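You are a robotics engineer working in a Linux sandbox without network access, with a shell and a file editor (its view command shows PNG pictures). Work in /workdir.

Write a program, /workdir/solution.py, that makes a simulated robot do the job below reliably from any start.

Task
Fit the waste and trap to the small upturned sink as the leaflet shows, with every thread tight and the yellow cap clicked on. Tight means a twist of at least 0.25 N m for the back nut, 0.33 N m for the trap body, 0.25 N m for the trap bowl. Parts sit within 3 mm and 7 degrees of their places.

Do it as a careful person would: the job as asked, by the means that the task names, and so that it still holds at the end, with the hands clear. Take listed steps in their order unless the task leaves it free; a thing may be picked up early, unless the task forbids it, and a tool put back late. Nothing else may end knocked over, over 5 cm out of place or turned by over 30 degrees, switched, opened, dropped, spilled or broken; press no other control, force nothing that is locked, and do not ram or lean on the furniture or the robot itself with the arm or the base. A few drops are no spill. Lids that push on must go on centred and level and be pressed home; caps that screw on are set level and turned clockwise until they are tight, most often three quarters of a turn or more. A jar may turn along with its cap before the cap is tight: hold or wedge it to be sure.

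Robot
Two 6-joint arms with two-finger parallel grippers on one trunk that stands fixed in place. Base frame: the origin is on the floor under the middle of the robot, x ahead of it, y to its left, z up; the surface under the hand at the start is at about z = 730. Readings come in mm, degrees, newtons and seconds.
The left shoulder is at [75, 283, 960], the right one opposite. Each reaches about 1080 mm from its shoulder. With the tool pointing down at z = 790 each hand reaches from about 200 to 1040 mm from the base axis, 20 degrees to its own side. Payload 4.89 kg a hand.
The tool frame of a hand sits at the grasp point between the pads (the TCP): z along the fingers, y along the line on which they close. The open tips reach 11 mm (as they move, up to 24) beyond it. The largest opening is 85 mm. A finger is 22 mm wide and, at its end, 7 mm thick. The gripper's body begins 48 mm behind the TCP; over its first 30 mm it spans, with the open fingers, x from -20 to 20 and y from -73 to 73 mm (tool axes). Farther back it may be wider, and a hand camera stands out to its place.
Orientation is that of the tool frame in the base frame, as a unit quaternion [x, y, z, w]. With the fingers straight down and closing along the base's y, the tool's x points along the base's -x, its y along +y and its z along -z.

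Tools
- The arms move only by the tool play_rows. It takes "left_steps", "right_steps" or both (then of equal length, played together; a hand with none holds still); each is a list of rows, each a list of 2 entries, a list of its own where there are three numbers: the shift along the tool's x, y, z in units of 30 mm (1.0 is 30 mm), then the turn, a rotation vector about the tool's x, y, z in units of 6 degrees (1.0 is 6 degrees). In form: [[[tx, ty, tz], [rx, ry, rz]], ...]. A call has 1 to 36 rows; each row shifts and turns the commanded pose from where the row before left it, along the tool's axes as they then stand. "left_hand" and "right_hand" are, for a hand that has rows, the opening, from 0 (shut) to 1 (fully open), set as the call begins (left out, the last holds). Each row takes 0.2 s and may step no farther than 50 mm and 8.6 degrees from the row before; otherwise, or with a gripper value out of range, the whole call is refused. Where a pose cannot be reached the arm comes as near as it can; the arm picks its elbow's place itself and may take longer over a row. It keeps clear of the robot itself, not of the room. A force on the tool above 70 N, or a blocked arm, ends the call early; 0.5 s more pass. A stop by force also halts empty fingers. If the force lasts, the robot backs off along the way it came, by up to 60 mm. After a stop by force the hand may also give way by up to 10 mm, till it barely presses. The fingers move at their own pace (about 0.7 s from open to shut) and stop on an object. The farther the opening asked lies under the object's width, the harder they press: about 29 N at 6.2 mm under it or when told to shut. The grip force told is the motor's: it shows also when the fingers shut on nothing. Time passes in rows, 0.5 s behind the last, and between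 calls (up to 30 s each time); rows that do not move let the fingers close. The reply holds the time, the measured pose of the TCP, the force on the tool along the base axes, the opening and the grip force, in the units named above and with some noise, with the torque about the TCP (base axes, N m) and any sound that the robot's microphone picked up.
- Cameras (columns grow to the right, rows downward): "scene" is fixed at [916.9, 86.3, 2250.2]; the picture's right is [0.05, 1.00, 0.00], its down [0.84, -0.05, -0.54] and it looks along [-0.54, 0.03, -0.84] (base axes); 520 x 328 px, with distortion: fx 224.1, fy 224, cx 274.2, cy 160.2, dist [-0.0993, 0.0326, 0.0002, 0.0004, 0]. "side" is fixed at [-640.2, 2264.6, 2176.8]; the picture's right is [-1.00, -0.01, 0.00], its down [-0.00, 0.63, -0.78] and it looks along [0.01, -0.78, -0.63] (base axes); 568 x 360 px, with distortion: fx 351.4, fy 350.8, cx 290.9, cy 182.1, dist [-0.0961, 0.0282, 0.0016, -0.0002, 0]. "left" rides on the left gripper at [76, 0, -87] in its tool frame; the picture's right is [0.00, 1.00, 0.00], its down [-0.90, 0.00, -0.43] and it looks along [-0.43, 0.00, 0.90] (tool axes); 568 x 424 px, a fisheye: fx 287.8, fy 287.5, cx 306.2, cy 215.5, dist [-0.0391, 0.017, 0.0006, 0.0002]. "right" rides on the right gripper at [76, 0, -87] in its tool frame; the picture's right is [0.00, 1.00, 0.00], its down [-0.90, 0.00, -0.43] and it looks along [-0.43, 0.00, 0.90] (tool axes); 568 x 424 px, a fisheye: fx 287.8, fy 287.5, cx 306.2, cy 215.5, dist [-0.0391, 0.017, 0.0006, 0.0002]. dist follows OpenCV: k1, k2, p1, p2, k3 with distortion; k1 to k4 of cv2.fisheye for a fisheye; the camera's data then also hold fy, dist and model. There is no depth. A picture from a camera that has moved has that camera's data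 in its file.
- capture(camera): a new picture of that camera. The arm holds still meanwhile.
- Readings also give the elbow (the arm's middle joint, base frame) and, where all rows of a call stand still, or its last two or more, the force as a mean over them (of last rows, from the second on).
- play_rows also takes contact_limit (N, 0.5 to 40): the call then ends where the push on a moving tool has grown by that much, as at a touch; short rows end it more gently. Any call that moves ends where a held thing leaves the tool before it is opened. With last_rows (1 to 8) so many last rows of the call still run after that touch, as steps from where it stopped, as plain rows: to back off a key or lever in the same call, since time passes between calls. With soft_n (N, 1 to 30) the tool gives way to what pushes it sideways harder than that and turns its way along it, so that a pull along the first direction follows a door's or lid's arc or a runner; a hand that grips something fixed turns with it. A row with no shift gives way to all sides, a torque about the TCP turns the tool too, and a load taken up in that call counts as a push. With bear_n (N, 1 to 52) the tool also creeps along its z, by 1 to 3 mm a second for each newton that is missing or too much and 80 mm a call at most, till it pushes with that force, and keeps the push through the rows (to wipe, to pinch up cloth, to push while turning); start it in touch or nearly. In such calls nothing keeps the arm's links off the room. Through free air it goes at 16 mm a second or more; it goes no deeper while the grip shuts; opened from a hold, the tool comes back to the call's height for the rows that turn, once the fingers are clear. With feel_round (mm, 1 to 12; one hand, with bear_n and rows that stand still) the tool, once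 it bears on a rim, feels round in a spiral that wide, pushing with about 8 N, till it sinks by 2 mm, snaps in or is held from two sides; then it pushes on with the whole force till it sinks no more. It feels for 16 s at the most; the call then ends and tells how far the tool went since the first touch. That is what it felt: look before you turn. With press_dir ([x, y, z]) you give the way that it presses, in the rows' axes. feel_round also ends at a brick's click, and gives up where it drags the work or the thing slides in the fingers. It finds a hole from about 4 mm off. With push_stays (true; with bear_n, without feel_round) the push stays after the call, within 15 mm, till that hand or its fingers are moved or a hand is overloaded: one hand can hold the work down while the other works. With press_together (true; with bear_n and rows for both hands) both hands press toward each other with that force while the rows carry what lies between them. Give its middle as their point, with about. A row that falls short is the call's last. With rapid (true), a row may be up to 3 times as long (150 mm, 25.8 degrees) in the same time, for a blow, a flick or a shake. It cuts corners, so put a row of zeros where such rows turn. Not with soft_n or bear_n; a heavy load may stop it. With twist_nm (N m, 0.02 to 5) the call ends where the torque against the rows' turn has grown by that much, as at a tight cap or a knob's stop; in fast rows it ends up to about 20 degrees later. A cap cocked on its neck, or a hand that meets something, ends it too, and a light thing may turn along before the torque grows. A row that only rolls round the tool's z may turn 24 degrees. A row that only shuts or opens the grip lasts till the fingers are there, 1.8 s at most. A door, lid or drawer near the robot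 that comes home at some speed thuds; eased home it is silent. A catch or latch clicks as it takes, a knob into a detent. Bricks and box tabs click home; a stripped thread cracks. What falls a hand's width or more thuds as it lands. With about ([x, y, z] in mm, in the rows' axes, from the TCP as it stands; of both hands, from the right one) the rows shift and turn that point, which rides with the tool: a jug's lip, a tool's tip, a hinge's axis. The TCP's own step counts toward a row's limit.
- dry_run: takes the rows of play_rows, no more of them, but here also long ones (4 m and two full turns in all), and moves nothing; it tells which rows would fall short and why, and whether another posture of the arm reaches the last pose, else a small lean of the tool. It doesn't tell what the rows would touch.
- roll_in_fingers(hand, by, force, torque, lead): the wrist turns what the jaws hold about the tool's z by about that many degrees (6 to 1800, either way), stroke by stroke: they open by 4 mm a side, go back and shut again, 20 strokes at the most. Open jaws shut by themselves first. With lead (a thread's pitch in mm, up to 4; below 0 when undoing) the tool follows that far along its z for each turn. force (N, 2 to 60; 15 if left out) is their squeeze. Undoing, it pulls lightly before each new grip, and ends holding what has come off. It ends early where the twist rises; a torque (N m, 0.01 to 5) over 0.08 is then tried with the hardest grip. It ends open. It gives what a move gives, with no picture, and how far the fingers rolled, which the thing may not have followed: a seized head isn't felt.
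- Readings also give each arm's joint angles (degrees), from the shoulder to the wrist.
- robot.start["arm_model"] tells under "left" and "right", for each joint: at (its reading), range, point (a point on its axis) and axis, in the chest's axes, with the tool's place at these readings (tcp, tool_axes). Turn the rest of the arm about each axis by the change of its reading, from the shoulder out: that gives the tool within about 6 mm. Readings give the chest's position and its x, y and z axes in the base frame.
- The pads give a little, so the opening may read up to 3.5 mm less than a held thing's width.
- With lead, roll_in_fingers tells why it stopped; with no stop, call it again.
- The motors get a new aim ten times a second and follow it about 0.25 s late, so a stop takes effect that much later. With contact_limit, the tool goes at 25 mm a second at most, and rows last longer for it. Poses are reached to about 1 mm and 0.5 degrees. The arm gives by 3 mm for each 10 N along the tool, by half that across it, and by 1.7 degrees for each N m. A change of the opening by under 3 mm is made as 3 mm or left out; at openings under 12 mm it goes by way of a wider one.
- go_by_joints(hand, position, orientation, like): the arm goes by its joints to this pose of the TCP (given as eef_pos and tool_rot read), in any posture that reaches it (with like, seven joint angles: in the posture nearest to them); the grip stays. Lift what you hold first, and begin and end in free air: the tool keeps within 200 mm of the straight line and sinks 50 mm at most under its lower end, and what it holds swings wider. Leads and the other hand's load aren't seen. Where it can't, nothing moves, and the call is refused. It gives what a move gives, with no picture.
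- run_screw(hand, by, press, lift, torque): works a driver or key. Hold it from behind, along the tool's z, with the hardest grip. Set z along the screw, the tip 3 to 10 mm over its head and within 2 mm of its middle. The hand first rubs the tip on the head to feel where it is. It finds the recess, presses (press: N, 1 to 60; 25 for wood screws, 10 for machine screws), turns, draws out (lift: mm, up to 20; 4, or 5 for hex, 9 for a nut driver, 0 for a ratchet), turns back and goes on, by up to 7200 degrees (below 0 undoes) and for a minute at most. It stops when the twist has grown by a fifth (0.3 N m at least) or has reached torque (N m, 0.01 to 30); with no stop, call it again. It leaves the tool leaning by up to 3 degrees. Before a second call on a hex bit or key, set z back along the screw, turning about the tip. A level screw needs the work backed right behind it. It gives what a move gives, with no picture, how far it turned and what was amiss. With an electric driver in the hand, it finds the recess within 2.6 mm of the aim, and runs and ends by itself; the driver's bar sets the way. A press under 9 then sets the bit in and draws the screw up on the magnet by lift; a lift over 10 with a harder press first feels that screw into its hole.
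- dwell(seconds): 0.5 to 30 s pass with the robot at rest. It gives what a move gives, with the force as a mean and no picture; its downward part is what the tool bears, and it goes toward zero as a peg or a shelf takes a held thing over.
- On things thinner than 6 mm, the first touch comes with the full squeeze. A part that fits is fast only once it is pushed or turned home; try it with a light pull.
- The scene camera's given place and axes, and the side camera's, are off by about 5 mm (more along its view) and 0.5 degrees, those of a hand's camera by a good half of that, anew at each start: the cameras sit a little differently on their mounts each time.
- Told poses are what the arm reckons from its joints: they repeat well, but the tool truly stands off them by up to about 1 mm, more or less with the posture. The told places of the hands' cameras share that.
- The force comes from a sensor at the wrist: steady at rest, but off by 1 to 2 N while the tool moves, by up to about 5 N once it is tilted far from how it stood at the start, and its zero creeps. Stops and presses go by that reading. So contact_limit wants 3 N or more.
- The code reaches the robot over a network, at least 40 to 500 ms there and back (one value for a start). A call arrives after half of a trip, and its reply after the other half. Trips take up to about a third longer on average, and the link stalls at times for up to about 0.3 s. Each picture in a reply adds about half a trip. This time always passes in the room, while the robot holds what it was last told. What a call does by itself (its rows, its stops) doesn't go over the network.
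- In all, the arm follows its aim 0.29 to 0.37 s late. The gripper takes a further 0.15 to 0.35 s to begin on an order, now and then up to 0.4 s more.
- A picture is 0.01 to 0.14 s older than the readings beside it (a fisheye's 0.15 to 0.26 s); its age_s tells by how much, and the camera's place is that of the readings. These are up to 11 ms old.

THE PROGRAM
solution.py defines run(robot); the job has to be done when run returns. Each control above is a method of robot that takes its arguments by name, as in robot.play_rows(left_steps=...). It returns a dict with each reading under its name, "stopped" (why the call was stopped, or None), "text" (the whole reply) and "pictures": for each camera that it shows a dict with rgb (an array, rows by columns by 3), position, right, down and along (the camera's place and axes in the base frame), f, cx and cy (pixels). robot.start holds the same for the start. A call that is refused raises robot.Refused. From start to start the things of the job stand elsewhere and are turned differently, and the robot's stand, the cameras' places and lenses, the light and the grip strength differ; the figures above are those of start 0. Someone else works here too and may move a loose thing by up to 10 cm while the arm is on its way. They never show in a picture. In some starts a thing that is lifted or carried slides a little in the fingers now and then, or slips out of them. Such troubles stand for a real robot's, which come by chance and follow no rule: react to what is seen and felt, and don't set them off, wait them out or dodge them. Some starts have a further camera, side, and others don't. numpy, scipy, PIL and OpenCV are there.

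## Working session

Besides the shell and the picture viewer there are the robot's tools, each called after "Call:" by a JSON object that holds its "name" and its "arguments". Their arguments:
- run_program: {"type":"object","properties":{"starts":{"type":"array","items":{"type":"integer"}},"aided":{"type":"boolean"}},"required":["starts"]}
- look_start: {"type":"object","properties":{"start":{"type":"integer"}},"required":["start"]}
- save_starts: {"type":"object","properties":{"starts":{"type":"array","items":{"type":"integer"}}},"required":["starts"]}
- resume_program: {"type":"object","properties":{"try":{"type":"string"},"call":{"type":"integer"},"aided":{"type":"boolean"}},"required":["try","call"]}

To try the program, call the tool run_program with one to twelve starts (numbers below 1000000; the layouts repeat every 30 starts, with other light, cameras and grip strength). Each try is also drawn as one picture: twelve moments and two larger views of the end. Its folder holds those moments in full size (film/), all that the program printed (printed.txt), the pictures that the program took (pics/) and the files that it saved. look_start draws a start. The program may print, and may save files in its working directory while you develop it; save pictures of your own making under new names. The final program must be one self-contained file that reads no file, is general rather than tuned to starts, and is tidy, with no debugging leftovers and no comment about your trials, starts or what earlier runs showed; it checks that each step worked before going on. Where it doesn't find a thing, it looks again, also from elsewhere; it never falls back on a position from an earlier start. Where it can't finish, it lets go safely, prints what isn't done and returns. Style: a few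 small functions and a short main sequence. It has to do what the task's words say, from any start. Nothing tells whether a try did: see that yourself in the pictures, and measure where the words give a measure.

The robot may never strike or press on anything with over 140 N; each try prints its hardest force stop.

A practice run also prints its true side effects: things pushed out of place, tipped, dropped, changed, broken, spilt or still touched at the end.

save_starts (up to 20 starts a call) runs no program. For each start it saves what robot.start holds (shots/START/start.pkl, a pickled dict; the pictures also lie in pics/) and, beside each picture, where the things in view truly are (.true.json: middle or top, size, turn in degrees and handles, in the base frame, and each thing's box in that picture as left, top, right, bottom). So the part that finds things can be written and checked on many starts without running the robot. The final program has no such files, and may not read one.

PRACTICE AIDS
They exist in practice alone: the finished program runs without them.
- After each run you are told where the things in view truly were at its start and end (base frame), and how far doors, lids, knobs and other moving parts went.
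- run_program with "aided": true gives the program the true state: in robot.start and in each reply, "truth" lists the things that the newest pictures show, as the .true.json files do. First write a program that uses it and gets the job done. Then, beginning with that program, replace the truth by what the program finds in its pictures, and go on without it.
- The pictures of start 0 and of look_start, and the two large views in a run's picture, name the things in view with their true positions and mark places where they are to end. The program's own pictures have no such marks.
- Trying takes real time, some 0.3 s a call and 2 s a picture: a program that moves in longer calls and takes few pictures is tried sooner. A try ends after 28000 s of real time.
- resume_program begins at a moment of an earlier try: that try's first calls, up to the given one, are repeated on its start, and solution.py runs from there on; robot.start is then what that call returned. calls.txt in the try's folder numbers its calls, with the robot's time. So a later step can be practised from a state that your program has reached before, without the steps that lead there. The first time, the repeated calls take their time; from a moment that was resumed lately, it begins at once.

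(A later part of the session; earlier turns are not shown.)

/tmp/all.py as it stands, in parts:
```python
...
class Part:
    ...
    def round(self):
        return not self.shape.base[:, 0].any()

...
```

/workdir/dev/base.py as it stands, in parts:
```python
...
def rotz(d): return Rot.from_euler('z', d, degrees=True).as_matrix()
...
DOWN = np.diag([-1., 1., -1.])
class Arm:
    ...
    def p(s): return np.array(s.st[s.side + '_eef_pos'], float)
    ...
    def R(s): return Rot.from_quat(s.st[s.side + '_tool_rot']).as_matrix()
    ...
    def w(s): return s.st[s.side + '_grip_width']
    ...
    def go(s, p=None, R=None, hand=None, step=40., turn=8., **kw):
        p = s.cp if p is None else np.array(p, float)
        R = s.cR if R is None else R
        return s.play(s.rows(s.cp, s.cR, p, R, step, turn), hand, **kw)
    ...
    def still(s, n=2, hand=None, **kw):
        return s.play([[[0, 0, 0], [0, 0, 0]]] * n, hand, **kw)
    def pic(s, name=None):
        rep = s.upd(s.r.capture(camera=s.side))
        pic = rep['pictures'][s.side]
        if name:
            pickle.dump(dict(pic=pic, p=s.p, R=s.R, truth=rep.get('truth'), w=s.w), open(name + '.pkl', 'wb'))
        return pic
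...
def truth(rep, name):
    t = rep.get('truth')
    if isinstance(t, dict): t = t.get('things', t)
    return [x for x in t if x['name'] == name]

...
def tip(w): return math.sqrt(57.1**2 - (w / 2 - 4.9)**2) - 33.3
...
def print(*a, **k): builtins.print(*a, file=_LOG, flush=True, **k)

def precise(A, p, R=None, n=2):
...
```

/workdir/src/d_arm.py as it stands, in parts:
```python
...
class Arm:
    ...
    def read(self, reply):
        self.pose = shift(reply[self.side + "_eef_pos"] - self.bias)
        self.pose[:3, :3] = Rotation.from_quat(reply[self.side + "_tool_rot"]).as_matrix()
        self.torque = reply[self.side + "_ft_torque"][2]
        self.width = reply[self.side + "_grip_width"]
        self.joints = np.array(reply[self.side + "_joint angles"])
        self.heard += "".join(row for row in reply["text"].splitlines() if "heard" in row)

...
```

View /workdir/start0/pics/000_left.png

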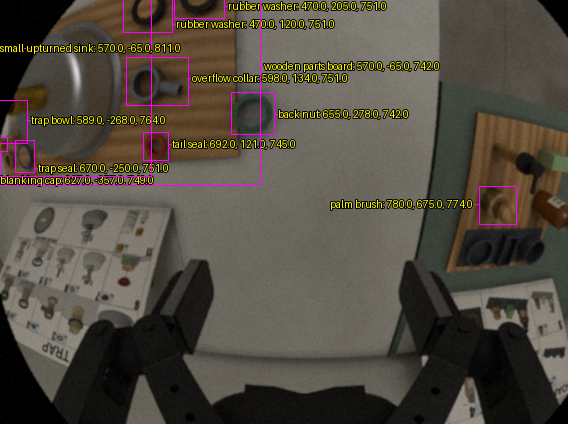

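```bash
cd /workdir && ls runs/034_start11 runs/035_start11 && cat runs/036_start11/log.txt | cut -c1-150 && cat runs/035_start11/log.txt | sed "s/'//g" | cut -c1-170 | head -50
```

```text
runs/034_start11:
calls.txt
film
film.png
log.txt
pics
printed.txt
solution.py
states.pkl
views.pkl

runs/035_start11:
calls.txt
film
film.png
log.txt
pics
printed.txt
solution.py
states.pkl
views.pkl
--- cmd 57
9.3 closed: tips 742.0 w 57.7 g 0.7 Fz 0.6 ring [520.0, -300.0, 752.0] t1
10.8 wait: tips 742.0 w 57.7 g 0.5 Fz 0.4 ring [520.0, -300.0, 752.0] t1
12.1 up: tips 755.5 w 57.7 g 0.1 Fz -0.5 ring [519.0, -300.0, 765.0] t1
14.9 dwell: tips 755.5 w 57.7 g 0.2 Fz -0.7 ring [520.0, -300.0, 764.0] t1
17.7 dwell: tips 755.5 w 57.7 g 1.2 Fz -0.7 ring [520.0, -300.0, 764.0] t1
20.5 dwell: tips 755.5 w 57.7 g 0.8 Fz -0.7 ring [520.0, -300.0, 764.0] t1
23.5 back: tips 744.9 w 70.5 g 0.1 Fz 0.5 ring [520.0, -300.0, 751.0] t0
--- cmd 56
30.8 closed: tips 741.9 w 57.7 g 4.1 Fz 0.1 ring [520.0, -301.0, 752.0] t1
32.3 wait: tips 741.9 w 57.7 g 4.5 Fz -0.1 ring [520.0, -301.0, 752.0] t1
33.6 up: tips 755.8 w 56.4 g 0.2 Fz -0.2 ring [520.0, -301.0, 760.0] t1
36.4 dwell: tips 755.8 w 55.9 g 0.1 Fz -0.3 ring [520.0, -301.0, 751.0] t0
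39.2 dwell: tips 755.8 w 55.9 g 0.0 Fz -0.1 ring [520.0, -301.0, 751.0] t0
42.1 dwell: tips 755.8 w 55.9 g 0.1 Fz -0.3 ring [520.0, -301.0, 751.0] t0
  stopped: stopped in row 1 (right hand): the held thing left the tool; the commanded pose is now the
44.9 back: tips 757.6 w 69.9 g 0.0 Fz 0.5 ring [520.0, -301.0, 751.0] t0
--- cmd 55
51.3 closed: tips 742.3 w 57.7 g 6.1 Fz 0.5 ring [521.0, -301.0, 752.0] t1
52.8 wait: tips 742.4 w 57.7 g 6.7 Fz 0.2 ring [521.0, -301.0, 752.0] t1
  stopped: stopped in row 2 (right hand): the held thing left the tool; the commanded pose is now the
54.0 up: tips 755.9 w 55.6 g 0.6 Fz -0.1 ring [520.0, -301.0, 760.0] t1
56.8 dwell: tips 755.8 w 55.1 g 0.0 Fz -0.4 ring [520.0, -300.0, 751.0] t0
59.6 dwell: tips 755.8 w 55.1 g 0.1 Fz 0.0 ring [520.0, -300.0, 751.0] t0
62.4 dwell: tips 755.8 w 55.1 g 0.1 Fz 0.0 ring [520.0, -300.0, 751.0] t0
  stopped: stopped in row 3 (right hand): the force on the tool changed by as much as was asked; the 
65.1 back: tips 757.9 w 69.9 g 0.0 Fz -0.6 ring [520.0, -300.0, 751.0] t0
--- cmd 53.5
71.5 closed: tips 742.4 w 57.7 g 13.8 Fz 1.0 ring [520.0, -300.0, 753.0] t4
73.0 wait: tips 742.5 w 57.7 g 13.2 Fz 1.0 ring [520.0, -300.0, 753.0] t4
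  stopped: stopped in row 2 (right hand): the held thing left the tool; the commanded pose is now the
74.3 up: tips 755.3 w 53.3 g 0.4 Fz -0.2 ring [519.0, -300.0, 759.0] t1
77.1 dwell: tips 755.2 w 52.8 g 0.0 Fz -0.3 ring [519.0, -300.0, 751.0] t0
79.9 dwell: tips 755.2 w 52.8 g 0.1 Fz -0.3 ring [519.0, -300.0, 751.0] t0
82.7 dwell: tips 755.2 w 52.8 g 0.1 Fz -0.4 ring [519.0, -300.0, 751.0] t0
  stopped: stopped in row 2 (right hand): the force on the tool changed by as much as was asked; the 
85.5 back: tips 758.4 w 69.9 g 0.0 Fz -0.7 ring [519.0, -300.0, 751.0] t0
[360 294] examine trap seal v3 0.55 (99.8,-185.5,-130.5) t0 err(-0.2,-0.3,0.2) tt0 
[360 295]   plan seat_goals open 73 room 2.9 tilt 0 yaw 60 -> (-1,0,81) tilt 0 yaw -0 room 8.6
[363 297]        {} 2 (100.9,-185.9,-77.4) F (-0.4,-0.5,0.1) Tz -0.01 w 73.3 q7 -61.9  
[364 297]        {contact_limit: 6} 8 (99.4,-185.3,-116.0) F (-1.2,-0.3,0.2) Tz 0.0 w 73.3 q7 -61.7  
[365 298]        {} 1 (99.8,-185.4,-115.0) F (-1.2,-0.4,0.1) Tz 0.01 w 58.0 q7 -61.7  
[366 298]        {} 1 (99.2,-184.9,-113.1) F (-1.5,0.2,1.4) Tz 0.01 w 51.5 q7 -61.6 stopped in row 1 (right hand): the held  
[367 299]        {} 1 (100.1,-185.4,-112.2) F (-1.1,0.5,0.1) Tz 0.0 w 51.5 q7 -61.9  
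[368 300]        {} 1 (100.0,-185.3,-110.2) F (-0.8,0.2,0.0) Tz -0.01 w 51.5 q7 -61.9  
[369 300]        {} 1 (100.1,-185.3,-108.1) F (-0.7,-0.4,-0.5) Tz -0.01 w 51.5 q7 -61.9  
[370 301]        {} 1 (98.0,-184.2,-106.3) F (-6.2,4.4,3.7) Tz 0.0 w 44.5 q7 -62.1  
[371 302]        {} 1 (98.5,-184.7,-105.2) F (-4.2,2.7,3.2) Tz 0.03 w 38.0 q7 -61.9  
[372 304]        {} 1 (99.8,-185.9,-104.5) F (-2.7,-0.5,3.3) Tz 0.01 w 30.7 q7 -62.1  
[373 305]        {} 1 (99.7,-185.9,-104.0) F (-1.6,-0.5,2.9) Tz 0.01 w 23.9 q7 -62.1  
[373 305] !! TROUBLE in take_hold the fingers missed the trap seal
[374 306]        {} 1 (99.6,-185.9,-104.9) F (-0.7,-0.5,0.4) Tz 0.0 w 35.9 q7 -62.0  
[381 311] examine trap seal v7 0.51 (110.2,-205.0,-128.7) t19 err(0.2,0.2,2.0) tt19 
[381 312]   plan seat_goals open 73 room 7.1 tilt 19 yaw -62 -> (-1,0,81) tilt 0 yaw 0 room 8.6
[384 313]        {} 2 (109.3,-211.0,-72.4) F (-0.7,-0.7,-0.5) Tz -0.03 w 73.3 q7 46.5  
[385 314]        {contact_limit: 6} 9 (112.0,-210.7,-112.3) F (-1.0,-0.5,0.0) Tz -0.04 w 73.3 q7 46.6  
[386 315]        {} 1 (111.7,-210.7,-111.3) F (0.0,-0.5,0.2) Tz -0.01 w 52.5 q7 47.0  
[387 315]        {} 1 (111.5,-210.6,-109.3) F (-0.6,0.0,0.5) Tz -0.04 w 52.5 q7 47.0  
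[388 317]        {} 1 (111.8,-211.1,-107.6) F (-1.5,-3.2,2.7) Tz 0.02 w 42.9 q7 46.9  
[389 318]        {} 1 (111.8,-210.9,-107.3) F (-0.3,-1.1,1.8) Tz 0.01 w 38.5 q7 46.9  
[390 319]        {} 1 (112.1,-211.4,-106.8) F (-0.4,-0.5,-0.2) Tz -0.04 w 31.2 q7 46.5  
[391 319]        {} 1 (112.1,-211.4,-106.7) F (-0.4,-0.2,-0.4) Tz -0.02 w 24.4 q7 46.5  
[391 319] !! TROUBLE in take_hold the fingers missed the trap seal
[392 319]        {} 1 (112.1,-211.4,-106.7) F (-0.5,-0.5,-0.2) Tz -0.04 w 36.4 q7 46.5  
[399 325] examine trap seal v11 0.51 (108.3,-195.8,-129.4) t17 err(-0.7,0.4,1.3) tt19 
[399 325]   plan seat_goals open 73 room 4.3 tilt 17 yaw -44 -> (-1,0,81) tilt 0 yaw -0 room 8.6
[402 327]        {} 2 (107.3,-201.4,-75.9) F (-0.6,-0.9,-0.4) Tz -0.05 w 73.3 q7 32.4  
[403 328]        {contact_limit: 6} 9 (110.6,-199.2,-116.4) F (-0.6,0.0,0.3) Tz -0.03 w 73.3 q7 32.4  
[404 328]        {} 1 (110.7,-199.4,-115.4) F (-0.6,-0.3,-0.4) Tz -0.03 w 57.7 q7 32.4  
[405 329]        {} 1 (111.0,-199.5,-113.4) F (-0.9,-0.2,-0.6) Tz -0.04 w 57.7 q7 32.4  
[406 329]        {} 1 (111.0,-199.6,-112.3) F (-0.5,-0.3,-0.6) Tz -0.04 w 57.7 q7 32.4  
[407 329]        {} 1 (110.8,-199.6,-110.4) F (-0.8,-0.1,-0.7) Tz -0.04 w 57.7 q7 32.4  
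[408 330]        {} 1 (110.8,-199.5,-108.3) F (-0.1,0.1,-0.8) Tz -0.02 w 54.1 q7 32.4  
[409 330]        {} 1 (110.9,-199.4,-107.2) F (-0.6,-0.2,-0.4) Tz -0.04 w 55.9 q7 32.4  
[410 331]        {} 1 (110.6,-199.6,-105.3) F (-0.6,-0.6,0.0) Tz -0.04 w 46.0 q7 32.4 stopped in row 1 (right hand): the held  
[411 332]        {} 1 (110.3,-201.2,-104.1) F (-2.0,-2.2,0.1) Tz 0.01 w 38.5 q7 32.2  
[412 333]        {} 1 (111.1,-201.2,-103.8) F (-0.6,-2.4,0.1) Tz -0.01 w 31.7 q7 32.2  
[413 334]        {} 1 (110.6,-201.8,-102.7) F (-2.4,-2.5,-0.2) Tz -0.03 w 23.9 q7 32.2  
[413 334] !! TROUBLE in take_hold the fingers missed the trap seal
[414 335]        {} 1 (110.9,-200.6,-102.8) F (-0.8,-0.4,0.0) Tz -0.05 w 35.9 q7 32.3  
[421 340] examine trap seal v15 0.53 (118.2,-184.0,-129.3) t18 err(-0.8,0.2,1.4) tt18 
[421 341]   plan seat_goals open 73 room 6.6 tilt 18 yaw 16 -> (-1,0,81) tilt 0 yaw 0 room 8.6
[424 343]        {} 2 (124.9,-192.2,-74.0) F (-1.2,-0.2,-0.5) Tz -0.04 w 73.3 q7 -21.6  
[425 344]        {contact_limit: 6} 8 (123.2,-185.0,-112.9) F (-0.6,-0.2,-0.2) Tz -0.02 w 73.3 q7 -20.5  
[426 345]        {} 1 (124.6,-184.7,-108.1) F (0.8,2.4,5.1) Tz -0.15 w 50.7 q7 -20.5  
[427 346]        {} 1 (124.8,-185.1,-108.1) F (-0.8,0.0,-0.4) Tz -0.06 w 52.0 q7 -20.5 stopped in row 1 (right hand): the held  
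[428 346]        {} 1 (124.6,-185.5,-108.0) F (1.5,0.9,1.9) Tz -0.09 w 52.5 q7 -20.8  
```

```bash
cd /workdir && cat > dev/x2.py <<'E'
def run(robot):
    st = dict(robot.start); R = Arm(robot, 'right', st)
    def ring():
        R.pic(); return truth(st, 'trap seal')[0]
    R.go([520, -250, 1100], DOWN); R.still(1)
    t = ring(); c = np.array(t['centre']) * [1, 1, 0]
    # choose the closing direction with the most room
    oth = [np.array(x['centre'][:2]) for x in st['truth'] if x['name'] in ('trap bowl', 'trap body', 'dip tube', 'blanking cap')]
    def room(y):
        u = rotz(y)[:2, 1]
        return min([np.linalg.norm(o - c[:2] - s * 45 * u) for o in oth for s in (-1, 1)] + [200]) - 60 * abs(u[1]) - 0.05 * abs(y)
    Rt = rotz(max(range(-120, 121, 15), key=room)) @ DOWN
    R.go(c + [0, 0, 900], Rt)
    for cmd in (57.6, 57.3, 57, 56.7, 56.4, 57.3, 57, 56.7, 57.6, 57):
        t = ring()
        if abs(t['centre'][2] - 751.5) > 1.1: print('not on stand', t['centre']); break
        precise(R, c + [0, 0, 790], Rt); R.still(1, hand=70)
        R.go(c + [0, 0, 741.8 + tip(56)], step=15)
        R.still(1, hand=cmd); g = []; w = []
        for i in range(4): R.still(1); g.append(st['right_grasp_force']); w.append(R.w)
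        R.go(R.cp + [0, 0, 12], step=6); h = []; g2 = []
        for i in range(3):
            h.append(round(ring()['centre'][2] - (R.p[2] - tip(R.w)))); g2.append(st['right_grasp_force']); R.still(6)
        print(f'cmd {cmd} g {np.mean(g):.1f}±{np.std(g):.1f} w {np.mean(w):.1f} -> w {R.w} g {np.mean(g2):.1f} over tips {h}')
        R.go(c + [0, 0, 742.5 + tip(56)], step=4); R.still(1, hand=70)
E
cat dev/base.py dev/x2.py > solution.py
```

```text
(no output)
```

Call:
{"name": "run_program", "arguments": {"starts": [0,11,20,31], "aided": true}}

```text
start 0: the program ran to its end; ended at 227 s after 196 calls; force stops 0; side effects: none; picture: runs/037_start0/film.png
truly, at the start (base frame, mm): rubber washer middle [470.0, 120.0, 751.0], turned -90.0 degrees; overflow collar middle [598.0, 134.0, 751.0], turned 71.0 degrees; rubber washer middle [470.0, 205.0, 751.0], turned -90.0 degrees; tail seal middle [692.0, 121.0, 745.0], turned -24.0 degrees; dip tube middle [421.0, -277.0, 775.0], turned -121.0 degrees; trap seal middle [670.0, -250.0, 751.0], turned -90.0 degrees; back nut middle [655.0, 278.0, 742.0], turned 21.0 degrees; trap body middle [450.0, -366.0, 766.0], turned -36.0 degrees; trap bowl middle [589.0, -268.0, 764.0], turned 178.0 degrees; blanking cap middle [627.0, -357.0, 749.0], turned 175.0 degrees; small upturned sink middle [570.0, -65.0, 811.0], turned -90.0 degrees; wooden parts board middle [570.0, -65.0, 742.0], turned -90.0 degrees; palm brush middle [780.0, 675.0, 774.0], turned 90.0 degrees
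truly, at the end (base frame, mm): rubber washer middle [470.0, 120.0, 751.0], turned -90.0 degrees; overflow collar middle [598.0, 134.0, 751.0], turned 71.0 degrees; rubber washer middle [470.0, 205.0, 751.0], turned -90.0 degrees; tail seal middle [692.0, 121.0, 745.0], turned -24.0 degrees; dip tube middle [421.0, -277.0, 775.0], turned -121.0 degrees; trap seal middle [670.0, -250.0, 751.0], turned -90.0 degrees; back nut middle [655.0, 278.0, 742.0], turned 21.0 degrees; trap body middle [450.0, -366.0, 766.0], turned -36.0 degrees; trap bowl middle [589.0, -268.0, 764.0], turned 178.0 degrees; blanking cap middle [627.0, -357.0, 749.0], turned 175.0 degrees; wooden parts board middle [570.0, -65.0, 742.0], turned -90.0 degrees; small upturned sink middle [570.0, -65.0, 811.0], turned -90.0 degrees; waste leaflet middle [889.0, -89.0, 863.0], turned -93.0 degrees; palm brush middle [780.0, 675.0, 774.0], turned 90.0 degrees

start 11: the program ran to its end; ended at 201 s after 197 calls; force stops 0; side effects: none; picture: runs/037_start11/film.png
truly, at the start (base frame, mm): rubber washer middle [320.0, 70.0, 751.0], turned -90.0 degrees; overflow collar middle [431.0, 70.0, 751.0], turned 0.0 degrees; rubber washer middle [320.0, 155.0, 751.0], turned -90.0 degrees; tail seal middle [567.0, 50.0, 745.0], turned 115.0 degrees; dip tube middle [552.0, -394.0, 775.0], turned 59.0 degrees; trap seal middle [520.0, -300.0, 751.0], turned -90.0 degrees; back nut middle [447.0, 163.0, 747.0], turned 38.0 degrees; trap body middle [320.0, -340.0, 773.0], turned -90.0 degrees; trap bowl middle [428.0, -466.0, 754.0], turned 8.0 degrees; blanking cap middle [393.0, -368.0, 749.0], turned -65.0 degrees; small upturned sink middle [420.0, -115.0, 811.0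], turned -90.0 degrees; wooden parts board middle [420.0, -115.0, 742.0], turned -90.0 degrees; waste leaflet middle [714.0, -139.0, 863.0], turned -87.0 degrees
truly, at the end (base frame, mm): rubber washer middle [320.0, 70.0, 751.0], turned -90.0 degrees; overflow collar middle [431.0, 70.0, 751.0], turned 0.0 degrees; rubber washer middle [320.0, 155.0, 751.0], turned -90.0 degrees; tail seal middle [567.0, 50.0, 745.0], turned 115.0 degrees; dip tube middle [552.0, -394.0, 775.0], turned 59.0 degrees; trap seal middle [521.0, -300.0, 751.0], turned -90.0 degrees; back nut middle [447.0, 163.0, 747.0], turned 38.0 degrees; trap body middle [320.0, -340.0, 773.0], turned -90.0 degrees; trap bowl middle [428.0, -466.0, 754.0], turned 8.0 degrees; blanking cap middle [393.0, -368.0, 749.0], turned -65.0 degrees; wooden parts board middle [420.0, -115.0, 742.0], turned -90.0 degrees; small upturned sink middle [420.0, -115.0, 811.0], turned -90.0 degrees; waste leaflet middle [714.0, -139.0, 863.0], turned -87.0 degrees

start 20: the program ran to its end; ended at 221 s after 199 calls; force stops 0; side effects: none; picture: runs/037_start20/film.png
truly, at the start (base frame, mm): rubber washer middle [320.0, 120.0, 751.0], turned -90.0 degrees; overflow collar middle [431.0, 120.0, 751.0], turned 0.0 degrees; rubber washer middle [320.0, 205.0, 751.0], turned -90.0 degrees; tail seal middle [520.0, 122.0, 745.0], turned -115.0 degrees; dip tube middle [423.0, -259.0, 775.0], turned 33.0 degrees; trap seal middle [520.0, -250.0, 751.0], turned -90.0 degrees; back nut middle [425.0, 295.0, 737.0], turned -138.0 degrees; trap body middle [253.0, -318.0, 763.0], turned 107.0 degrees; trap bowl middle [422.0, -424.0, 754.0], turned -33.0 degrees; blanking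 cap middle [385.0, -332.0, 749.0], turned -144.0 degrees; small upturned sink middle [420.0, -65.0, 811.0], turned -90.0 degrees; waste leaflet middle [711.0, -133.0, 863.0], turned -87.0 degrees; wooden parts board middle [420.0, -65.0, 742.0], turned -90.0 degrees
truly, at the end (base frame, mm): rubber washer middle [320.0, 120.0, 751.0], turned -90.0 degrees; overflow collar middle [431.0, 120.0, 751.0], turned 0.0 degrees; rubber washer middle [320.0, 205.0, 751.0], turned -90.0 degrees; tail seal middle [520.0, 122.0, 745.0], turned -115.0 degrees; dip tube middle [423.0, -259.0, 775.0], turned 33.0 degrees; trap seal middle [520.0, -250.0, 751.0], turned -89.0 degrees; back nut middle [425.0, 295.0, 737.0], turned -138.0 degrees; trap body middle [253.0, -318.0, 763.0], turned 107.0 degrees; trap bowl middle [422.0, -424.0, 754.0], turned -33.0 degrees; blanking cap middle [385.0, -332.0, 749.0], turned -144.0 degrees; wooden parts board middle [420.0, -65.0, 742.0], turned -90.0 degrees; small upturned sink middle [420.0, -65.0, 811.0], turned -90.0 degrees; waste leaflet middle [711.0, -133.0, 863.0], turned -87.0 degrees

start 31: the program ran to its end; ended at 207 s after 197 calls; force stops 0; side effects: none; picture: runs/037_start31/film.png
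truly, at the start (base frame, mm): rubber washer middle [520.0, 220.0, 751.0], turned -90.0 degrees; overflow collar middle [631.0, 220.0, 751.0], turned 0.0 degrees; rubber washer middle [520.0, 305.0, 751.0], turned -90.0 degrees; tail seal middle [765.0, 231.0, 745.0], turned 100.0 degrees; dip tube middle [753.0, -237.0, 775.0], turned -111.0 degrees; trap seal middle [720.0, -150.0, 751.0], turned -90.0 degrees; back nut middle [563.0, 396.0, 737.0], turned 13.0 degrees; trap body middle [475.0, -263.0, 766.0], turned -90.0 degrees; trap bowl middle [644.0, -234.0, 764.0], turned 175.0 degrees; blanking cap middle [570.0, -283.0, 749.0], turned 148.0 degrees; small upturned sink middle [620.0, 35.0, 811.0], turned -90.0 degrees; wooden parts board middle [620.0, 35.0, 742.0], turned -90.0 degrees
truly, at the end (base frame, mm): rubber washer middle [520.0, 220.0, 751.0], turned -90.0 degrees; overflow collar middle [631.0, 220.0, 751.0], turned 0.0 degrees; rubber washer middle [520.0, 305.0, 751.0], turned -90.0 degrees; tail seal middle [765.0, 231.0, 745.0], turned 100.0 degrees; dip tube middle [753.0, -237.0, 775.0], turned -111.0 degrees; trap seal middle [720.0, -150.0, 751.0], turned -90.0 degrees; back nut middle [563.0, 396.0, 737.0], turned 13.0 degrees; trap body middle [475.0, -263.0, 767.0], turned -90.0 degrees; trap bowl middle [644.0, -234.0, 764.0], turned 175.0 degrees; blanking cap middle [570.0, -283.0, 749.0], turned 148.0 degrees; wooden parts board middle [620.0, 35.0, 742.0], turned -90.0 degrees; small upturned sink middle [620.0, 35.0, 811.0], turned -90.0 degrees; waste leaflet middle [943.0, 47.0, 863.0], turned -90.0 degrees
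```

```bash
cd /workdir && for s in 0 11 20 31; do echo "# $s"; grep -v stopped $(ls -d runs/*_start$s | tail -1)/log.txt; done
```

```text
# 0
cmd 57.6 g 0.0±0.0 w 58.5 -> w 58.5 g 0.1 over tips [-4, -4, -4]
cmd 57.3 g 0.1±0.0 w 57.4 -> w 57.4 g 0.0 over tips [-3, -3, -3]
cmd 57 g 0.1±0.1 w 57.4 -> w 57.4 g 0.0 over tips [-3, -3, -3]
cmd 56.7 g 0.1±0.1 w 57.4 -> w 57.4 g 0.1 over tips [-3, -3, -3]
cmd 56.4 g 0.1±0.1 w 56.6 -> w 56.6 g 0.1 over tips [10, 10, 10]
cmd 57.3 g 0.1±0.1 w 57.8 -> w 57.8 g 0.1 over tips [-3, -3, -3]
cmd 57 g 0.1±0.1 w 57.8 -> w 57.8 g 0.1 over tips [-3, -3, -3]
cmd 56.7 g 0.1±0.1 w 56.6 -> w 56.6 g 0.2 over tips [10, 10, 10]
cmd 57.6 g 0.1±0.1 w 57.8 -> w 57.8 g 0.1 over tips [-3, -3, -3]
cmd 57 g 0.1±0.1 w 57.8 -> w 57.8 g 0.1 over tips [-4, -4, -4]
# 11
cmd 57.6 g 0.0±0.0 w 58.5 -> w 58.5 g 0.0 over tips [-3, -3, -3]
cmd 57.3 g 0.1±0.1 w 57.2 -> w 57.2 g 0.1 over tips [-3, -3, -3]
cmd 57 g 0.1±0.1 w 57.2 -> w 57.2 g 0.1 over tips [-3, -3, -3]
cmd 56.7 g 0.1±0.1 w 57.2 -> w 57.2 g 0.0 over tips [-3, -3, -3]
cmd 56.4 g 1.2±0.2 w 56.7 -> w 56.7 g 0.7 over tips [6, 4, 3]
cmd 57.3 g 0.1±0.1 w 57.7 -> w 57.7 g 0.1 over tips [-3, -3, -3]
cmd 57 g 0.0±0.0 w 57.7 -> w 57.7 g 0.1 over tips [-3, -3, -3]
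cmd 56.7 g 0.2±0.2 w 56.7 -> w 56.7 g 0.3 over tips [10, 10, 10]
cmd 57.6 g 0.1±0.0 w 57.7 -> w 57.7 g 0.1 over tips [-3, -3, -3]
cmd 57 g 0.1±0.0 w 57.7 -> w 57.7 g 0.0 over tips [-3, -3, -3]
# 20
cmd 57.6 g 0.1±0.1 w 58.4 -> w 58.4 g 0.0 over tips [-3, -3, -3]
cmd 57.3 g 0.0±0.0 w 57.2 -> w 57.2 g 0.0 over tips [-3, -3, -3]
cmd 57 g 0.0±0.0 w 57.2 -> w 57.2 g 0.0 over tips [-3, -3, -3]
cmd 56.7 g 0.0±0.0 w 57.2 -> w 57.2 g 0.0 over tips [-3, -3, -3]
cmd 56.4 g 1.9±0.3 w 56.8 -> w 56.0 g 0.1 over tips [6, -3, -3]
cmd 57.3 g 0.1±0.1 w 57.6 -> w 57.6 g 0.1 over tips [-3, -3, -3]
cmd 57 g 0.1±0.1 w 57.6 -> w 57.6 g 0.1 over tips [-3, -3, -3]
cmd 56.7 g 0.2±0.2 w 56.8 -> w 56.8 g 0.3 over tips [10, 10, 10]
cmd 57.6 g 0.1±0.1 w 57.6 -> w 57.6 g 0.0 over tips [-3, -3, -3]
cmd 57 g 0.1±0.1 w 57.6 -> w 57.6 g 0.1 over tips [-3, -3, -3]
# 31
cmd 57.6 g 0.1±0.0 w 58.4 -> w 58.4 g 0.1 over tips [-3, -3, -3]
cmd 57.3 g 0.1±0.1 w 57.1 -> w 57.1 g 0.0 over tips [-4, -3, -3]
cmd 57 g 0.1±0.1 w 57.1 -> w 57.1 g 0.1 over tips [-4, -4, -4]
cmd 56.7 g 0.1±0.1 w 57.1 -> w 57.1 g 0.1 over tips [-3, -3, -3]
cmd 56.4 g 1.8±0.3 w 56.7 -> w 56.5 g 0.7 over tips [8, 8, 8]
cmd 57.3 g 0.1±0.1 w 57.5 -> w 57.5 g 0.0 over tips [-4, -4, -4]
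cmd 57 g 0.1±0.1 w 57.5 -> w 57.5 g 0.1 over tips [-3, -3, -3]
cmd 56.7 g 0.5±0.2 w 56.7 -> w 56.7 g 0.4 over tips [10, 10, 10]
cmd 57.6 g 0.1±0.0 w 57.5 -> w 57.5 g 0.1 over tips [-4, -3, -3]
cmd 57 g 0.1±0.1 w 57.5 -> w 57.5 g 0.1 over tips [-3, -3, -3]
```

```bash
cd /workdir && grep -l "trap seal" dev/e*.py; for r in runs/0{2[0-8],1[5-9]}_start11; do n=$(grep -c "seal" $r/log.txt 2>/dev/null); echo -n "$r:$n "; done; echo; ls runs/034_start11/pics | tail -3
```

```text
dev/e12.py
dev/e13.py
dev/e14.py
dev/e15.py
dev/e2.py
runs/020_start11:17 runs/021_start11:16 runs/022_start11:12 runs/023_start11:18 runs/024_start11:24 runs/025_start11:8 runs/026_start11:6 runs/027_start11:0 runs/028_start11:0 runs/015_start11:10 runs/016_start11:0 runs/017_start11:17 runs/018_start11:28 runs/019_start11:13 
528_right.png
530_right.json
530_right.png
```

```bash
cd /workdir && for r in 021 022 023 024; do echo "# $r"; grep -v "^ *>" runs/${r}_start11/log.txt | sed -E 's/ F\[[^]]*\] T\[[^]]*\] q7 [-0-9.]*//; s/p\[[-0-9.]*, [-0-9.]*, /z/; s/\] w/ w/' | cut -c1-110 | head -26; done
```

```text
# 021
[342] --- 746 53: z766.0 w68.9 g0.1 | seal [520, -300, 751] y-90 t0
[344] seal: z766.0 w58.0 g17.2 | seal [521, -300, 753] y-90 t3
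  stopped: stopped in row 4 (right hand): the held thing left the tool; the commanded pose is now the
[346] lift: z774.9 w52.0 g0.0 | seal [521, -300, 753] y-88 t3
[349] sq: z775.1 w47.3 g0.1 | seal [521, -300, 751] y-89 t0
[351] sq: z776.3 w40.0 g0.2 | seal [521, -300, 751] y-89 t0
[354] sq: z777.4 w32.0 g0.0 | seal [521, -300, 751] y-89 t0
[356] sq: z778.3 w23.9 g0.1 | seal [521, -300, 751] y-89 t0
[357] lift: z780.3 w23.9 g0.1 | seal [521, -300, 751] y-89 t0
[358] lift: z784.4 w23.9 g0.1 | seal [521, -300, 751] y-89 t0
[359] lift: z794.4 w23.9 g0.1 | seal [521, -300, 751] y-89 t0
[361] lift: z814.2 w23.9 g0.1 | seal [521, -300, 751] y-89 t0
[364] dwell: z814.2 w23.9 g0.0 | seal [521, -300, 751] y-89 t0
[368] dwell: z814.2 w23.9 g0.0 | seal [521, -300, 751] y-89 t0
[372] dwell: z814.2 w23.9 g0.0 | seal [521, -300, 751] y-89 t0
  stopped: stopped in row 8 (right hand): the force on the tool changed by as much as was asked; the 
[375] down: z763.4 w23.9 g0.0 | seal [521, -300, 751] y-89 t0
[377] open: z763.5 w68.1 g0.2 | seal [521, -299, 751] y-83 t0
# 022
[353] start: z775.8 w38.7 g2.5 | seal [520, -300, 756] y-89 t0
[356] sq: z776.7 w32.5 g2.5 | seal [520, -300, 756] y-88 t0
[359] sq: z777.2 w27.6 g11.8 | seal [520, -300, 756] y-87 t0
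[360] lift: z778.2 w27.6 g10.8 | seal [520, -300, 757] y-87 t0
[361] lift: z782.6 w27.6 g11.3 | seal [520, -300, 762] y-87 t0
[362] lift: z793.1 w27.6 g11.3 | seal [520, -300, 772] y-87 t0
[363] lift: z812.4 w27.6 g12.1 | seal [520, -300, 792] y-87 t0
[367] dwell: z812.6 w27.6 g11.6 | seal [520, -300, 792] y-87 t0
[371] dwell: z812.6 w27.6 g11.5 | seal [520, -300, 792] y-87 t0
[374] dwell: z812.6 w27.6 g11.3 | seal [520, -300, 792] y-87 t0
  stopped: stopped in row 8 (right hand): the force on the tool changed by as much as was asked; the 
[378] down: z766.0 w27.6 g11.7 | seal [470, -310, 745] y-87 t0
[380] open: z766.0 w62.4 g0.1 | seal [473, -311, 742] y-85 t0
# 023
[386] -- sq 50: z761.3 w50.4 g0.7 | seal [472, -311, 742] y-85 t0
[387] lift: z764.3 w49.9 g0.5 | seal [472, -311, 742] y-85 t0
[388] lift: z766.1 w49.9 g0.1 | seal [472, -311, 742] y-85 t0
[389] lift: z769.3 w49.9 g0.0 | seal [472, -311, 742] y-85 t0
[393] dwell: z769.4 w49.9 g0.0 | seal [472, -311, 742] y-85 t0
[394] open: z769.4 w66.0 g0.1 | seal [472, -311, 742] y-85 t0
[400] -- sq 42: z766.5 w42.4 g1.3 | seal [472, -310, 742] y-84 t0
[401] lift: z766.6 w42.4 g1.1 | seal [472, -310, 742] y-84 t0
[402] lift: z767.9 w42.1 g0.0 | seal [472, -309, 742] y-84 t0
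[403] lift: z771.1 w42.1 g0.0 | seal [472, -309, 742] y-84 t0
[406] dwell: z771.1 w42.1 g0.1 | seal [472, -309, 742] y-84 t0
[408] open: z771.1 w66.0 g0.0 | seal [472, -309, 742] y-84 t0
[414] -- sq 35: z766.7 w35.9 g3.5 | seal [472, -310, 742] y-85 t0
[415] lift: z766.9 w35.6 g2.0 | seal [472, -310, 742] y-85 t0
[416] lift: z767.8 w34.8 g0.1 | seal [472, -310, 742] y-85 t0
[417] lift: z771.3 w34.8 g0.1 | seal [472, -310, 742] y-85 t0
[420] dwell: z771.3 w34.8 g0.1 | seal [472, -310, 742] y-85 t0
[422] open: z771.3 w66.0 g0.1 | seal [472, -310, 742] y-85 t0
# 024
[390] -- sq 52: z760.2 w51.5 g1.2 | seal [472, -311, 742] y-85 t0
[391] lift: z761.3 w52.0 g0.7 | seal [472, -311, 743] y-85 t0
[392] lift: z764.9 w51.2 g0.0 | seal [472, -312, 742] y-85 t0
[393] lift: z767.0 w51.2 g0.0 | seal [472, -312, 742] y-85 t0
[397] dwell: z767.0 w51.2 g0.0 | seal [472, -312, 742] y-85 t0
[398] open: z767.0 w66.0 g0.1 | seal [472, -312, 742] y-85 t0
[406] -- sq 48: z761.0 w46.8 g1.4 | seal [472, -311, 742] y-84 t0
[407] lift: z762.0 w46.8 g1.1 | seal [472, -311, 743] y-84 t0
[408] lift: z765.7 w46.3 g0.8 | seal [472, -311, 742] y-84 t0
[409] lift: z768.1 w46.3 g0.1 | seal [472, -311, 742] y-84 t0
[413] dwell: z768.1 w46.3 g0.0 | seal [472, -311, 742] y-84 t0
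[414] open: z768.1 w66.3 g0.0 | seal [472, -311, 742] y-84 t0
[423] -- sq 42: z762.0 w39.5 g2.8 | seal [472, -311, 742] y-82 t0
[424] lift: z763.2 w42.9 g0.6 | seal [472, -311, 742] y-81 t0
[425] lift: z766.4 w42.4 g0.2 | seal [472, -310, 742] y-81 t0
[426] lift: z768.4 w42.4 g0.0 | seal [472, -310, 742] y-81 t0
[430] dwell: z768.5 w42.4 g0.1 | seal [472, -310, 742] y-81 t0
[432] open: z768.5 w66.3 g0.0 | seal [472, -310, 742] y-81 t0
[440] -- sq 35: z762.5 w35.6 g2.7 | seal [471, -310, 743] y-78 t0
[441] lift: z763.7 w35.6 g0.8 | seal [471, -310, 742] y-78 t0
[442] lift: z767.5 w34.8 g0.1 | seal [471, -309, 742] y-78 t0
[443] lift: z769.5 w34.8 g0.1 | seal [471, -309, 742] y-78 t0
[447] dwell: z769.6 w34.8 g0.2 | seal [471, -309, 742] y-78 t0
[448] open: z769.6 w65.5 g0.1 | seal [471, -309, 742] y-78 t0
  stopped: stopped in row 12 (right hand): the force on the tool changed by as much as was asked; the
[457] touch 85 10.4 9.5: z750.4 w85.5 g0.2 | 
```

```bash
cd /workdir && python3 - <<'E'
s=open('dev/x2.py').read()
s=s[:s.index("    for cmd in")]+'''    for mode in 'ABABABAB':
        t = ring()
        if abs(t['centre'][2] - 751.5) > 1.1 or t['tilt'] > 2: print('not on stand', t['centre'] - c, t['tilt']); break
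        precise(R, c + [0, 0, 790], Rt); R.still(1, hand=70)
        R.go(c + [0, 0, 742.5 + tip(56)], step=15)
        R.still(1, hand=24 if mode == 'A' else 55); t = ring(); s = f"{mode} closed w {R.w} g {st['right_grasp_force']} z {t['centre'][2]} t{t['tilt']}"
        rep = R.go(R.cp + [0, 0, 40], step=45, hand=24); s += ' stop' if rep['stopped'] else ''
        for i in range(2):
            t = ring(); s += f" | w {R.w} g {st['right_grasp_force']} over {np.round(np.array(t['centre']) - R.p + [0, 0, tip(R.w)], 0)} t{t['tilt']}"; R.still(8)
        print(s)
        if R.w > 25.5:
            R.go(c + [0, 0, 770 + tip(27)], step=15); R.go(c + [0, 0, 753.8 + tip(27)], step=4, contact_limit=4)
        R.still(1, hand=70); R.still(2)
        if ring()['tilt'] > 2:
            R.go(c + [0, 0, 775 + tip(49)], hand=49); R.go(c + [0, 0, 752 + tip(49)], step=4, contact_limit=5)
'''
open('dev/x3.py','w').write(s)
E
cat dev/base.py dev/x3.py > solution.py
```

```text
(no output)
```

Call:
{"name": "run_program", "arguments": {"starts": [0,11,20], "aided": true}}

```text
start 0: the program ran to its end; ended at 32 s after 25 calls; force stops 0; side effects: waste dip tube on the floor; picture: runs/038_start0/film.png
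truly, at the start (base frame, mm): rubber washer middle [470.0, 120.0, 751.0], turned -90.0 degrees; overflow collar middle [598.0, 134.0, 751.0], turned 71.0 degrees; rubber washer middle [470.0, 205.0, 751.0], turned -90.0 degrees; tail seal middle [692.0, 121.0, 745.0], turned -24.0 degrees; dip tube middle [421.0, -277.0, 775.0], turned -121.0 degrees; trap seal middle [670.0, -250.0, 751.0], turned -90.0 degrees; back nut middle [655.0, 278.0, 742.0], turned 21.0 degrees; trap body middle [450.0, -366.0, 766.0], turned -36.0 degrees; trap bowl middle [589.0, -268.0, 764.0], turned 178.0 degrees; blanking cap middle [627.0, -357.0, 749.0], turned 175.0 degrees; small upturned sink middle [570.0, -65.0, 811.0], turned -90.0 degrees; wooden parts board middle [570.0, -65.0, 742.0], turned -90.0 degrees; palm brush middle [780.0, 675.0, 774.0], turned 90.0 degrees
truly, at the end (base frame, mm): rubber washer middle [469.0, 120.0, 751.0], turned -90.0 degrees; overflow collar middle [597.0, 134.0, 751.0], turned 71.0 degrees; rubber washer middle [469.0, 205.0, 751.0], turned -90.0 degrees; tail seal middle [691.0, 121.0, 745.0], turned -24.0 degrees; dip tube middle [520.0, -265.0, 14.0], turned -88.0 degrees; trap seal middle [675.0, -251.0, 751.0], turned -91.0 degrees; back nut middle [655.0, 279.0, 742.0], turned 21.0 degrees; trap body middle [447.0, -366.0, 766.0], turned -35.0 degrees; trap bowl middle [587.0, -268.0, 764.0], turned 178.0 degrees; blanking cap middle [627.0, -357.0, 749.0], turned 175.0 degrees; small upturned sink middle [567.0, -65.0, 811.0], turned -90.0 degrees; wooden parts board middle [569.0, -65.0, 742.0], turned -90.0 degrees; waste leaflet middle [889.0, -89.0, 863.0], turned -93.0 degrees; palm brush middle [780.0, 675.0, 774.0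], turned 90.0 degrees

start 11: the program ran to its end; ended at 27 s after 23 calls; force stops 0; side effects: waste o ring is still touched; picture: runs/038_start11/film.png
truly, at the start (base frame, mm): rubber washer middle [320.0, 70.0, 751.0], turned -90.0 degrees; overflow collar middle [431.0, 70.0, 751.0], turned 0.0 degrees; rubber washer middle [320.0, 155.0, 751.0], turned -90.0 degrees; tail seal middle [567.0, 50.0, 745.0], turned 115.0 degrees; dip tube middle [552.0, -394.0, 775.0], turned 59.0 degrees; trap seal middle [520.0, -300.0, 751.0], turned -90.0 degrees; back nut middle [447.0, 163.0, 747.0], turned 38.0 degrees; trap body middle [320.0, -340.0, 773.0], turned -90.0 degrees; trap bowl middle [428.0, -466.0, 754.0], turned 8.0 degrees; blanking cap middle [393.0, -368.0, 749.0], turned -65.0 degrees; small upturned sink middle [420.0, -115.0, 811.0], turned -90.0 degrees; wooden parts board middle [420.0, -115.0, 742.0], turned -90.0 degrees; waste leaflet middle [714.0, -139.0, 863.0], turned -87.0 degrees
truly, at the end (base frame, mm): rubber washer middle [320.0, 70.0, 751.0], turned -90.0 degrees; overflow collar middle [430.0, 70.0, 751.0], turned 0.0 degrees; rubber washer middle [320.0, 155.0, 751.0], turned -90.0 degrees; tail seal middle [573.0, 50.0, 745.0], turned 106.0 degrees; dip tube middle [552.0, -394.0, 775.0], turned 60.0 degrees; trap seal middle [522.0, -300.0, 753.0], turned -90.0 degrees; back nut middle [446.0, 163.0, 747.0], turned 38.0 degrees; trap body middle [320.0, -340.0, 773.0], turned -90.0 degrees; trap bowl middle [428.0, -466.0, 754.0], turned 8.0 degrees; blanking cap middle [392.0, -368.0, 749.0], turned -65.0 degrees; small upturned sink middle [417.0, -115.0, 811.0], turned -90.0 degrees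; wooden parts board middle [420.0, -115.0, 742.0], turned -90.0 degrees; waste leaflet middle [714.0, -139.0, 863.0], turned -87.0 degrees

start 20: the program ran to its end; ended at 69 s after 59 calls; force stops 0; side effects: none; picture: runs/038_start20/film.png
truly, at the start (base frame, mm): rubber washer middle [320.0, 120.0, 751.0], turned -90.0 degrees; overflow collar middle [431.0, 120.0, 751.0], turned 0.0 degrees; rubber washer middle [320.0, 205.0, 751.0], turned -90.0 degrees; tail seal middle [520.0, 122.0, 745.0], turned -115.0 degrees; dip tube middle [423.0, -259.0, 775.0], turned 33.0 degrees; trap seal middle [520.0, -250.0, 751.0], turned -90.0 degrees; back nut middle [425.0, 295.0, 737.0], turned -138.0 degrees; trap body middle [253.0, -318.0, 763.0], turned 107.0 degrees; trap bowl middle [422.0, -424.0, 754.0], turned -33.0 degrees; blanking cap middle [385.0, -332.0, 749.0], turned -144.0 degrees; small upturned sink middle [420.0, -65.0, 811.0], turned -90.0 degrees; waste leaflet middle [711.0, -133.0, 863.0], turned -87.0 degrees; wooden parts board middle [420.0, -65.0, 742.0], turned -90.0 degrees
truly, at the end (base frame, mm): rubber washer middle [319.0, 121.0, 751.0], turned -90.0 degrees; overflow collar middle [428.0, 120.0, 751.0], turned 0.0 degrees; rubber washer middle [319.0, 206.0, 751.0], turned -90.0 degrees; tail seal middle [518.0, 122.0, 745.0], turned -115.0 degrees; dip tube middle [420.0, -258.0, 775.0], turned 33.0 degrees; trap seal middle [522.0, -249.0, 752.0], turned -87.0 degrees; back nut middle [425.0, 295.0, 737.0], turned -138.0 degrees; trap body middle [240.0, -313.0, 760.0], turned 111.0 degrees; trap bowl middle [422.0, -424.0, 754.0], turned -33.0 degrees; blanking cap middle [383.0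, -332.0, 749.0], turned -144.0 degrees; small upturned sink middle [412.0, -64.0, 811.0], turned -90.0 degrees; wooden parts board middle [418.0, -65.0, 742.0], turned -90.0 degrees; waste leaflet middle [711.0, -133.0, 863.0], turned -87.0 degrees
```

```bash
cd /workdir && for s in 0 11 20; do echo "# $s"; grep -v stopped $(ls -d runs/*_start$s | tail -1)/log.txt; done
```

```text
# 0
A closed w 56.6 g 28.7 z 753.0 t3 | w 27.4 g 11.3 over [ 0. -0.  3.] t5 | w 27.4 g 11.2 over [ 0. -0.  3.] t5
not on stand [  5.  -1. 751.] 14
# 11
A closed w 56.7 g 35.0 z 754.0 t5 stop | w 23.7 g 0.0 over [  3.  -0. -25.] t5 | w 23.9 g 0.0 over [  2.  -1. -26.] t5
not on stand [  2.   0. 753.] 3
# 20
A closed w 56.8 g 34.6 z 751.0 t0 | w 27.2 g 10.5 over [0. 0. 2.] t2 | w 27.2 g 10.5 over [0. 0. 4.] t2
B closed w 57.2 g 4.8 z 754.0 t6 stop | w 24.0 g 0.0 over [ -0.   0. -27.] t0 | w 24.0 g 0.1 over [ -0.   0. -27.] t0
A closed w 57.2 g 35.2 z 751.0 t0 | w 27.6 g 9.1 over [-1.  1. -0.] t0 | w 27.2 g 10.2 over [-0.  1.  2.] t0
not on stand [  2.   1. 752.] 15
```

```bash
cd /workdir && sed "s/'//g" runs/035_start11/log.txt | cut -c1-150 | tail -22
```

```text
[503 405]        {} 1 (130.6,-203.2,-112.7) F (-0.8,-0.1,0.2) Tz -0.03 w 54.3 q7 18.6  
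[504 406]        {} 1 (131.5,-203.6,-111.8) F (-0.5,-0.2,-0.5) Tz -0.03 w 44.5 q7 18.6 stopped in row 1 (right hand): the held  
[505 408]        {} 1 (131.7,-204.4,-110.8) F (-0.7,-0.1,-0.7) Tz -0.04 w 36.9 q7 18.6  
[506 409]        {} 1 (131.8,-204.5,-109.7) F (0.3,-0.1,2.5) Tz -0.02 w 30.7 q7 18.5  
[507 411]        {} 1 (131.8,-204.8,-109.0) F (0.4,-0.9,2.3) Tz -0.02 w 27.3 q7 18.8  
[508 411]   picked w 27.3 (127.1,-202.0,-105.9) t17 err(1.1,0.2,-0.2) tt22
[509 413]   in hand v32 w 27.3 slid (0.0,0.0,0.0) (0.0,0.0,-0.0) (-1.1,-1.2,96.9) t1 err(0.9,2.0,-0.4) tt5
[510 414]        {} 2 (-0.8,-0.2,116.1) F (-0.5,-0.4,0.4) Tz 0.0 w 27.3 q7 -6.3  
[511 415]        {contact_limit: 4} 4 (-0.6,-0.2,101.9) F (-0.7,-0.7,0.7) Tz 0.01 w 26.8 q7 -6.3 stopped in row 4 (right hand): the force 
[511 415]   lowered short -0.0 (-0.6,-0.2,80.5) t0 err(1.4,1.0,0.2) tt3
[512 416]        {} 1 (-0.6,-0.2,101.9) F (-0.7,-0.7,0.1) Tz 0.01 w 72.8 q7 -6.3  
[519 421]   work moved (0.4,0.3) err (-4.6,-3.5) sinkyaw -87 collar -92.4 true -88
[519 421] examine trap seal v35 0.38 (-0.9,6.0,54.6) t11 err(0.1,0.2,2.3) tt22 mis(5.8,12.5,10.9,0.0)
[521 423]        {contact_limit: 4} 6 (0.6,0.7,78.9) F (-0.8,-0.2,0.1) Tz -0.01 w 48.9 q7 53.8 stopped in row 5 (right hand): the force 
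[522 424]        {bear_n: 5} 3 (-0.2,0.0,78.0) F (-0.7,-0.8,4.5) Tz -0.01 w 49.1 q7 53.8  
[525 426]        {contact_limit: 4} 6 (-0.5,0.9,73.0) F (-0.8,-0.5,0.3) Tz 0.0 w 48.9 q7 -6.4 stopped in row 6 (right hand): the force 
[526 426]        {bear_n: 5} 3 (-1.0,1.1,70.1) F (-1.8,0.6,0.7) Tz 0.01 w 49.1 q7 -6.4  
[529 429]        {contact_limit: 4} 6 (0.0,0.9,79.6) F (-1.0,-0.4,1.3) Tz 0.0 w 48.9 q7 113.9 stopped in row 5 (right hand): the force 
[530 430]        {bear_n: 5} 3 (0.0,0.9,79.4) F (-2.1,-0.7,5.4) Tz 0.0 w 49.1 q7 113.9  
[531 431]   pressed True (-0.6,0.3,42.0) t0 err(-1.6,-6.5,-10.3) tt19
[531 431] !! TROUBLE in install the fingers missed the trap seal
[532 432] END robot time 1135.5
```

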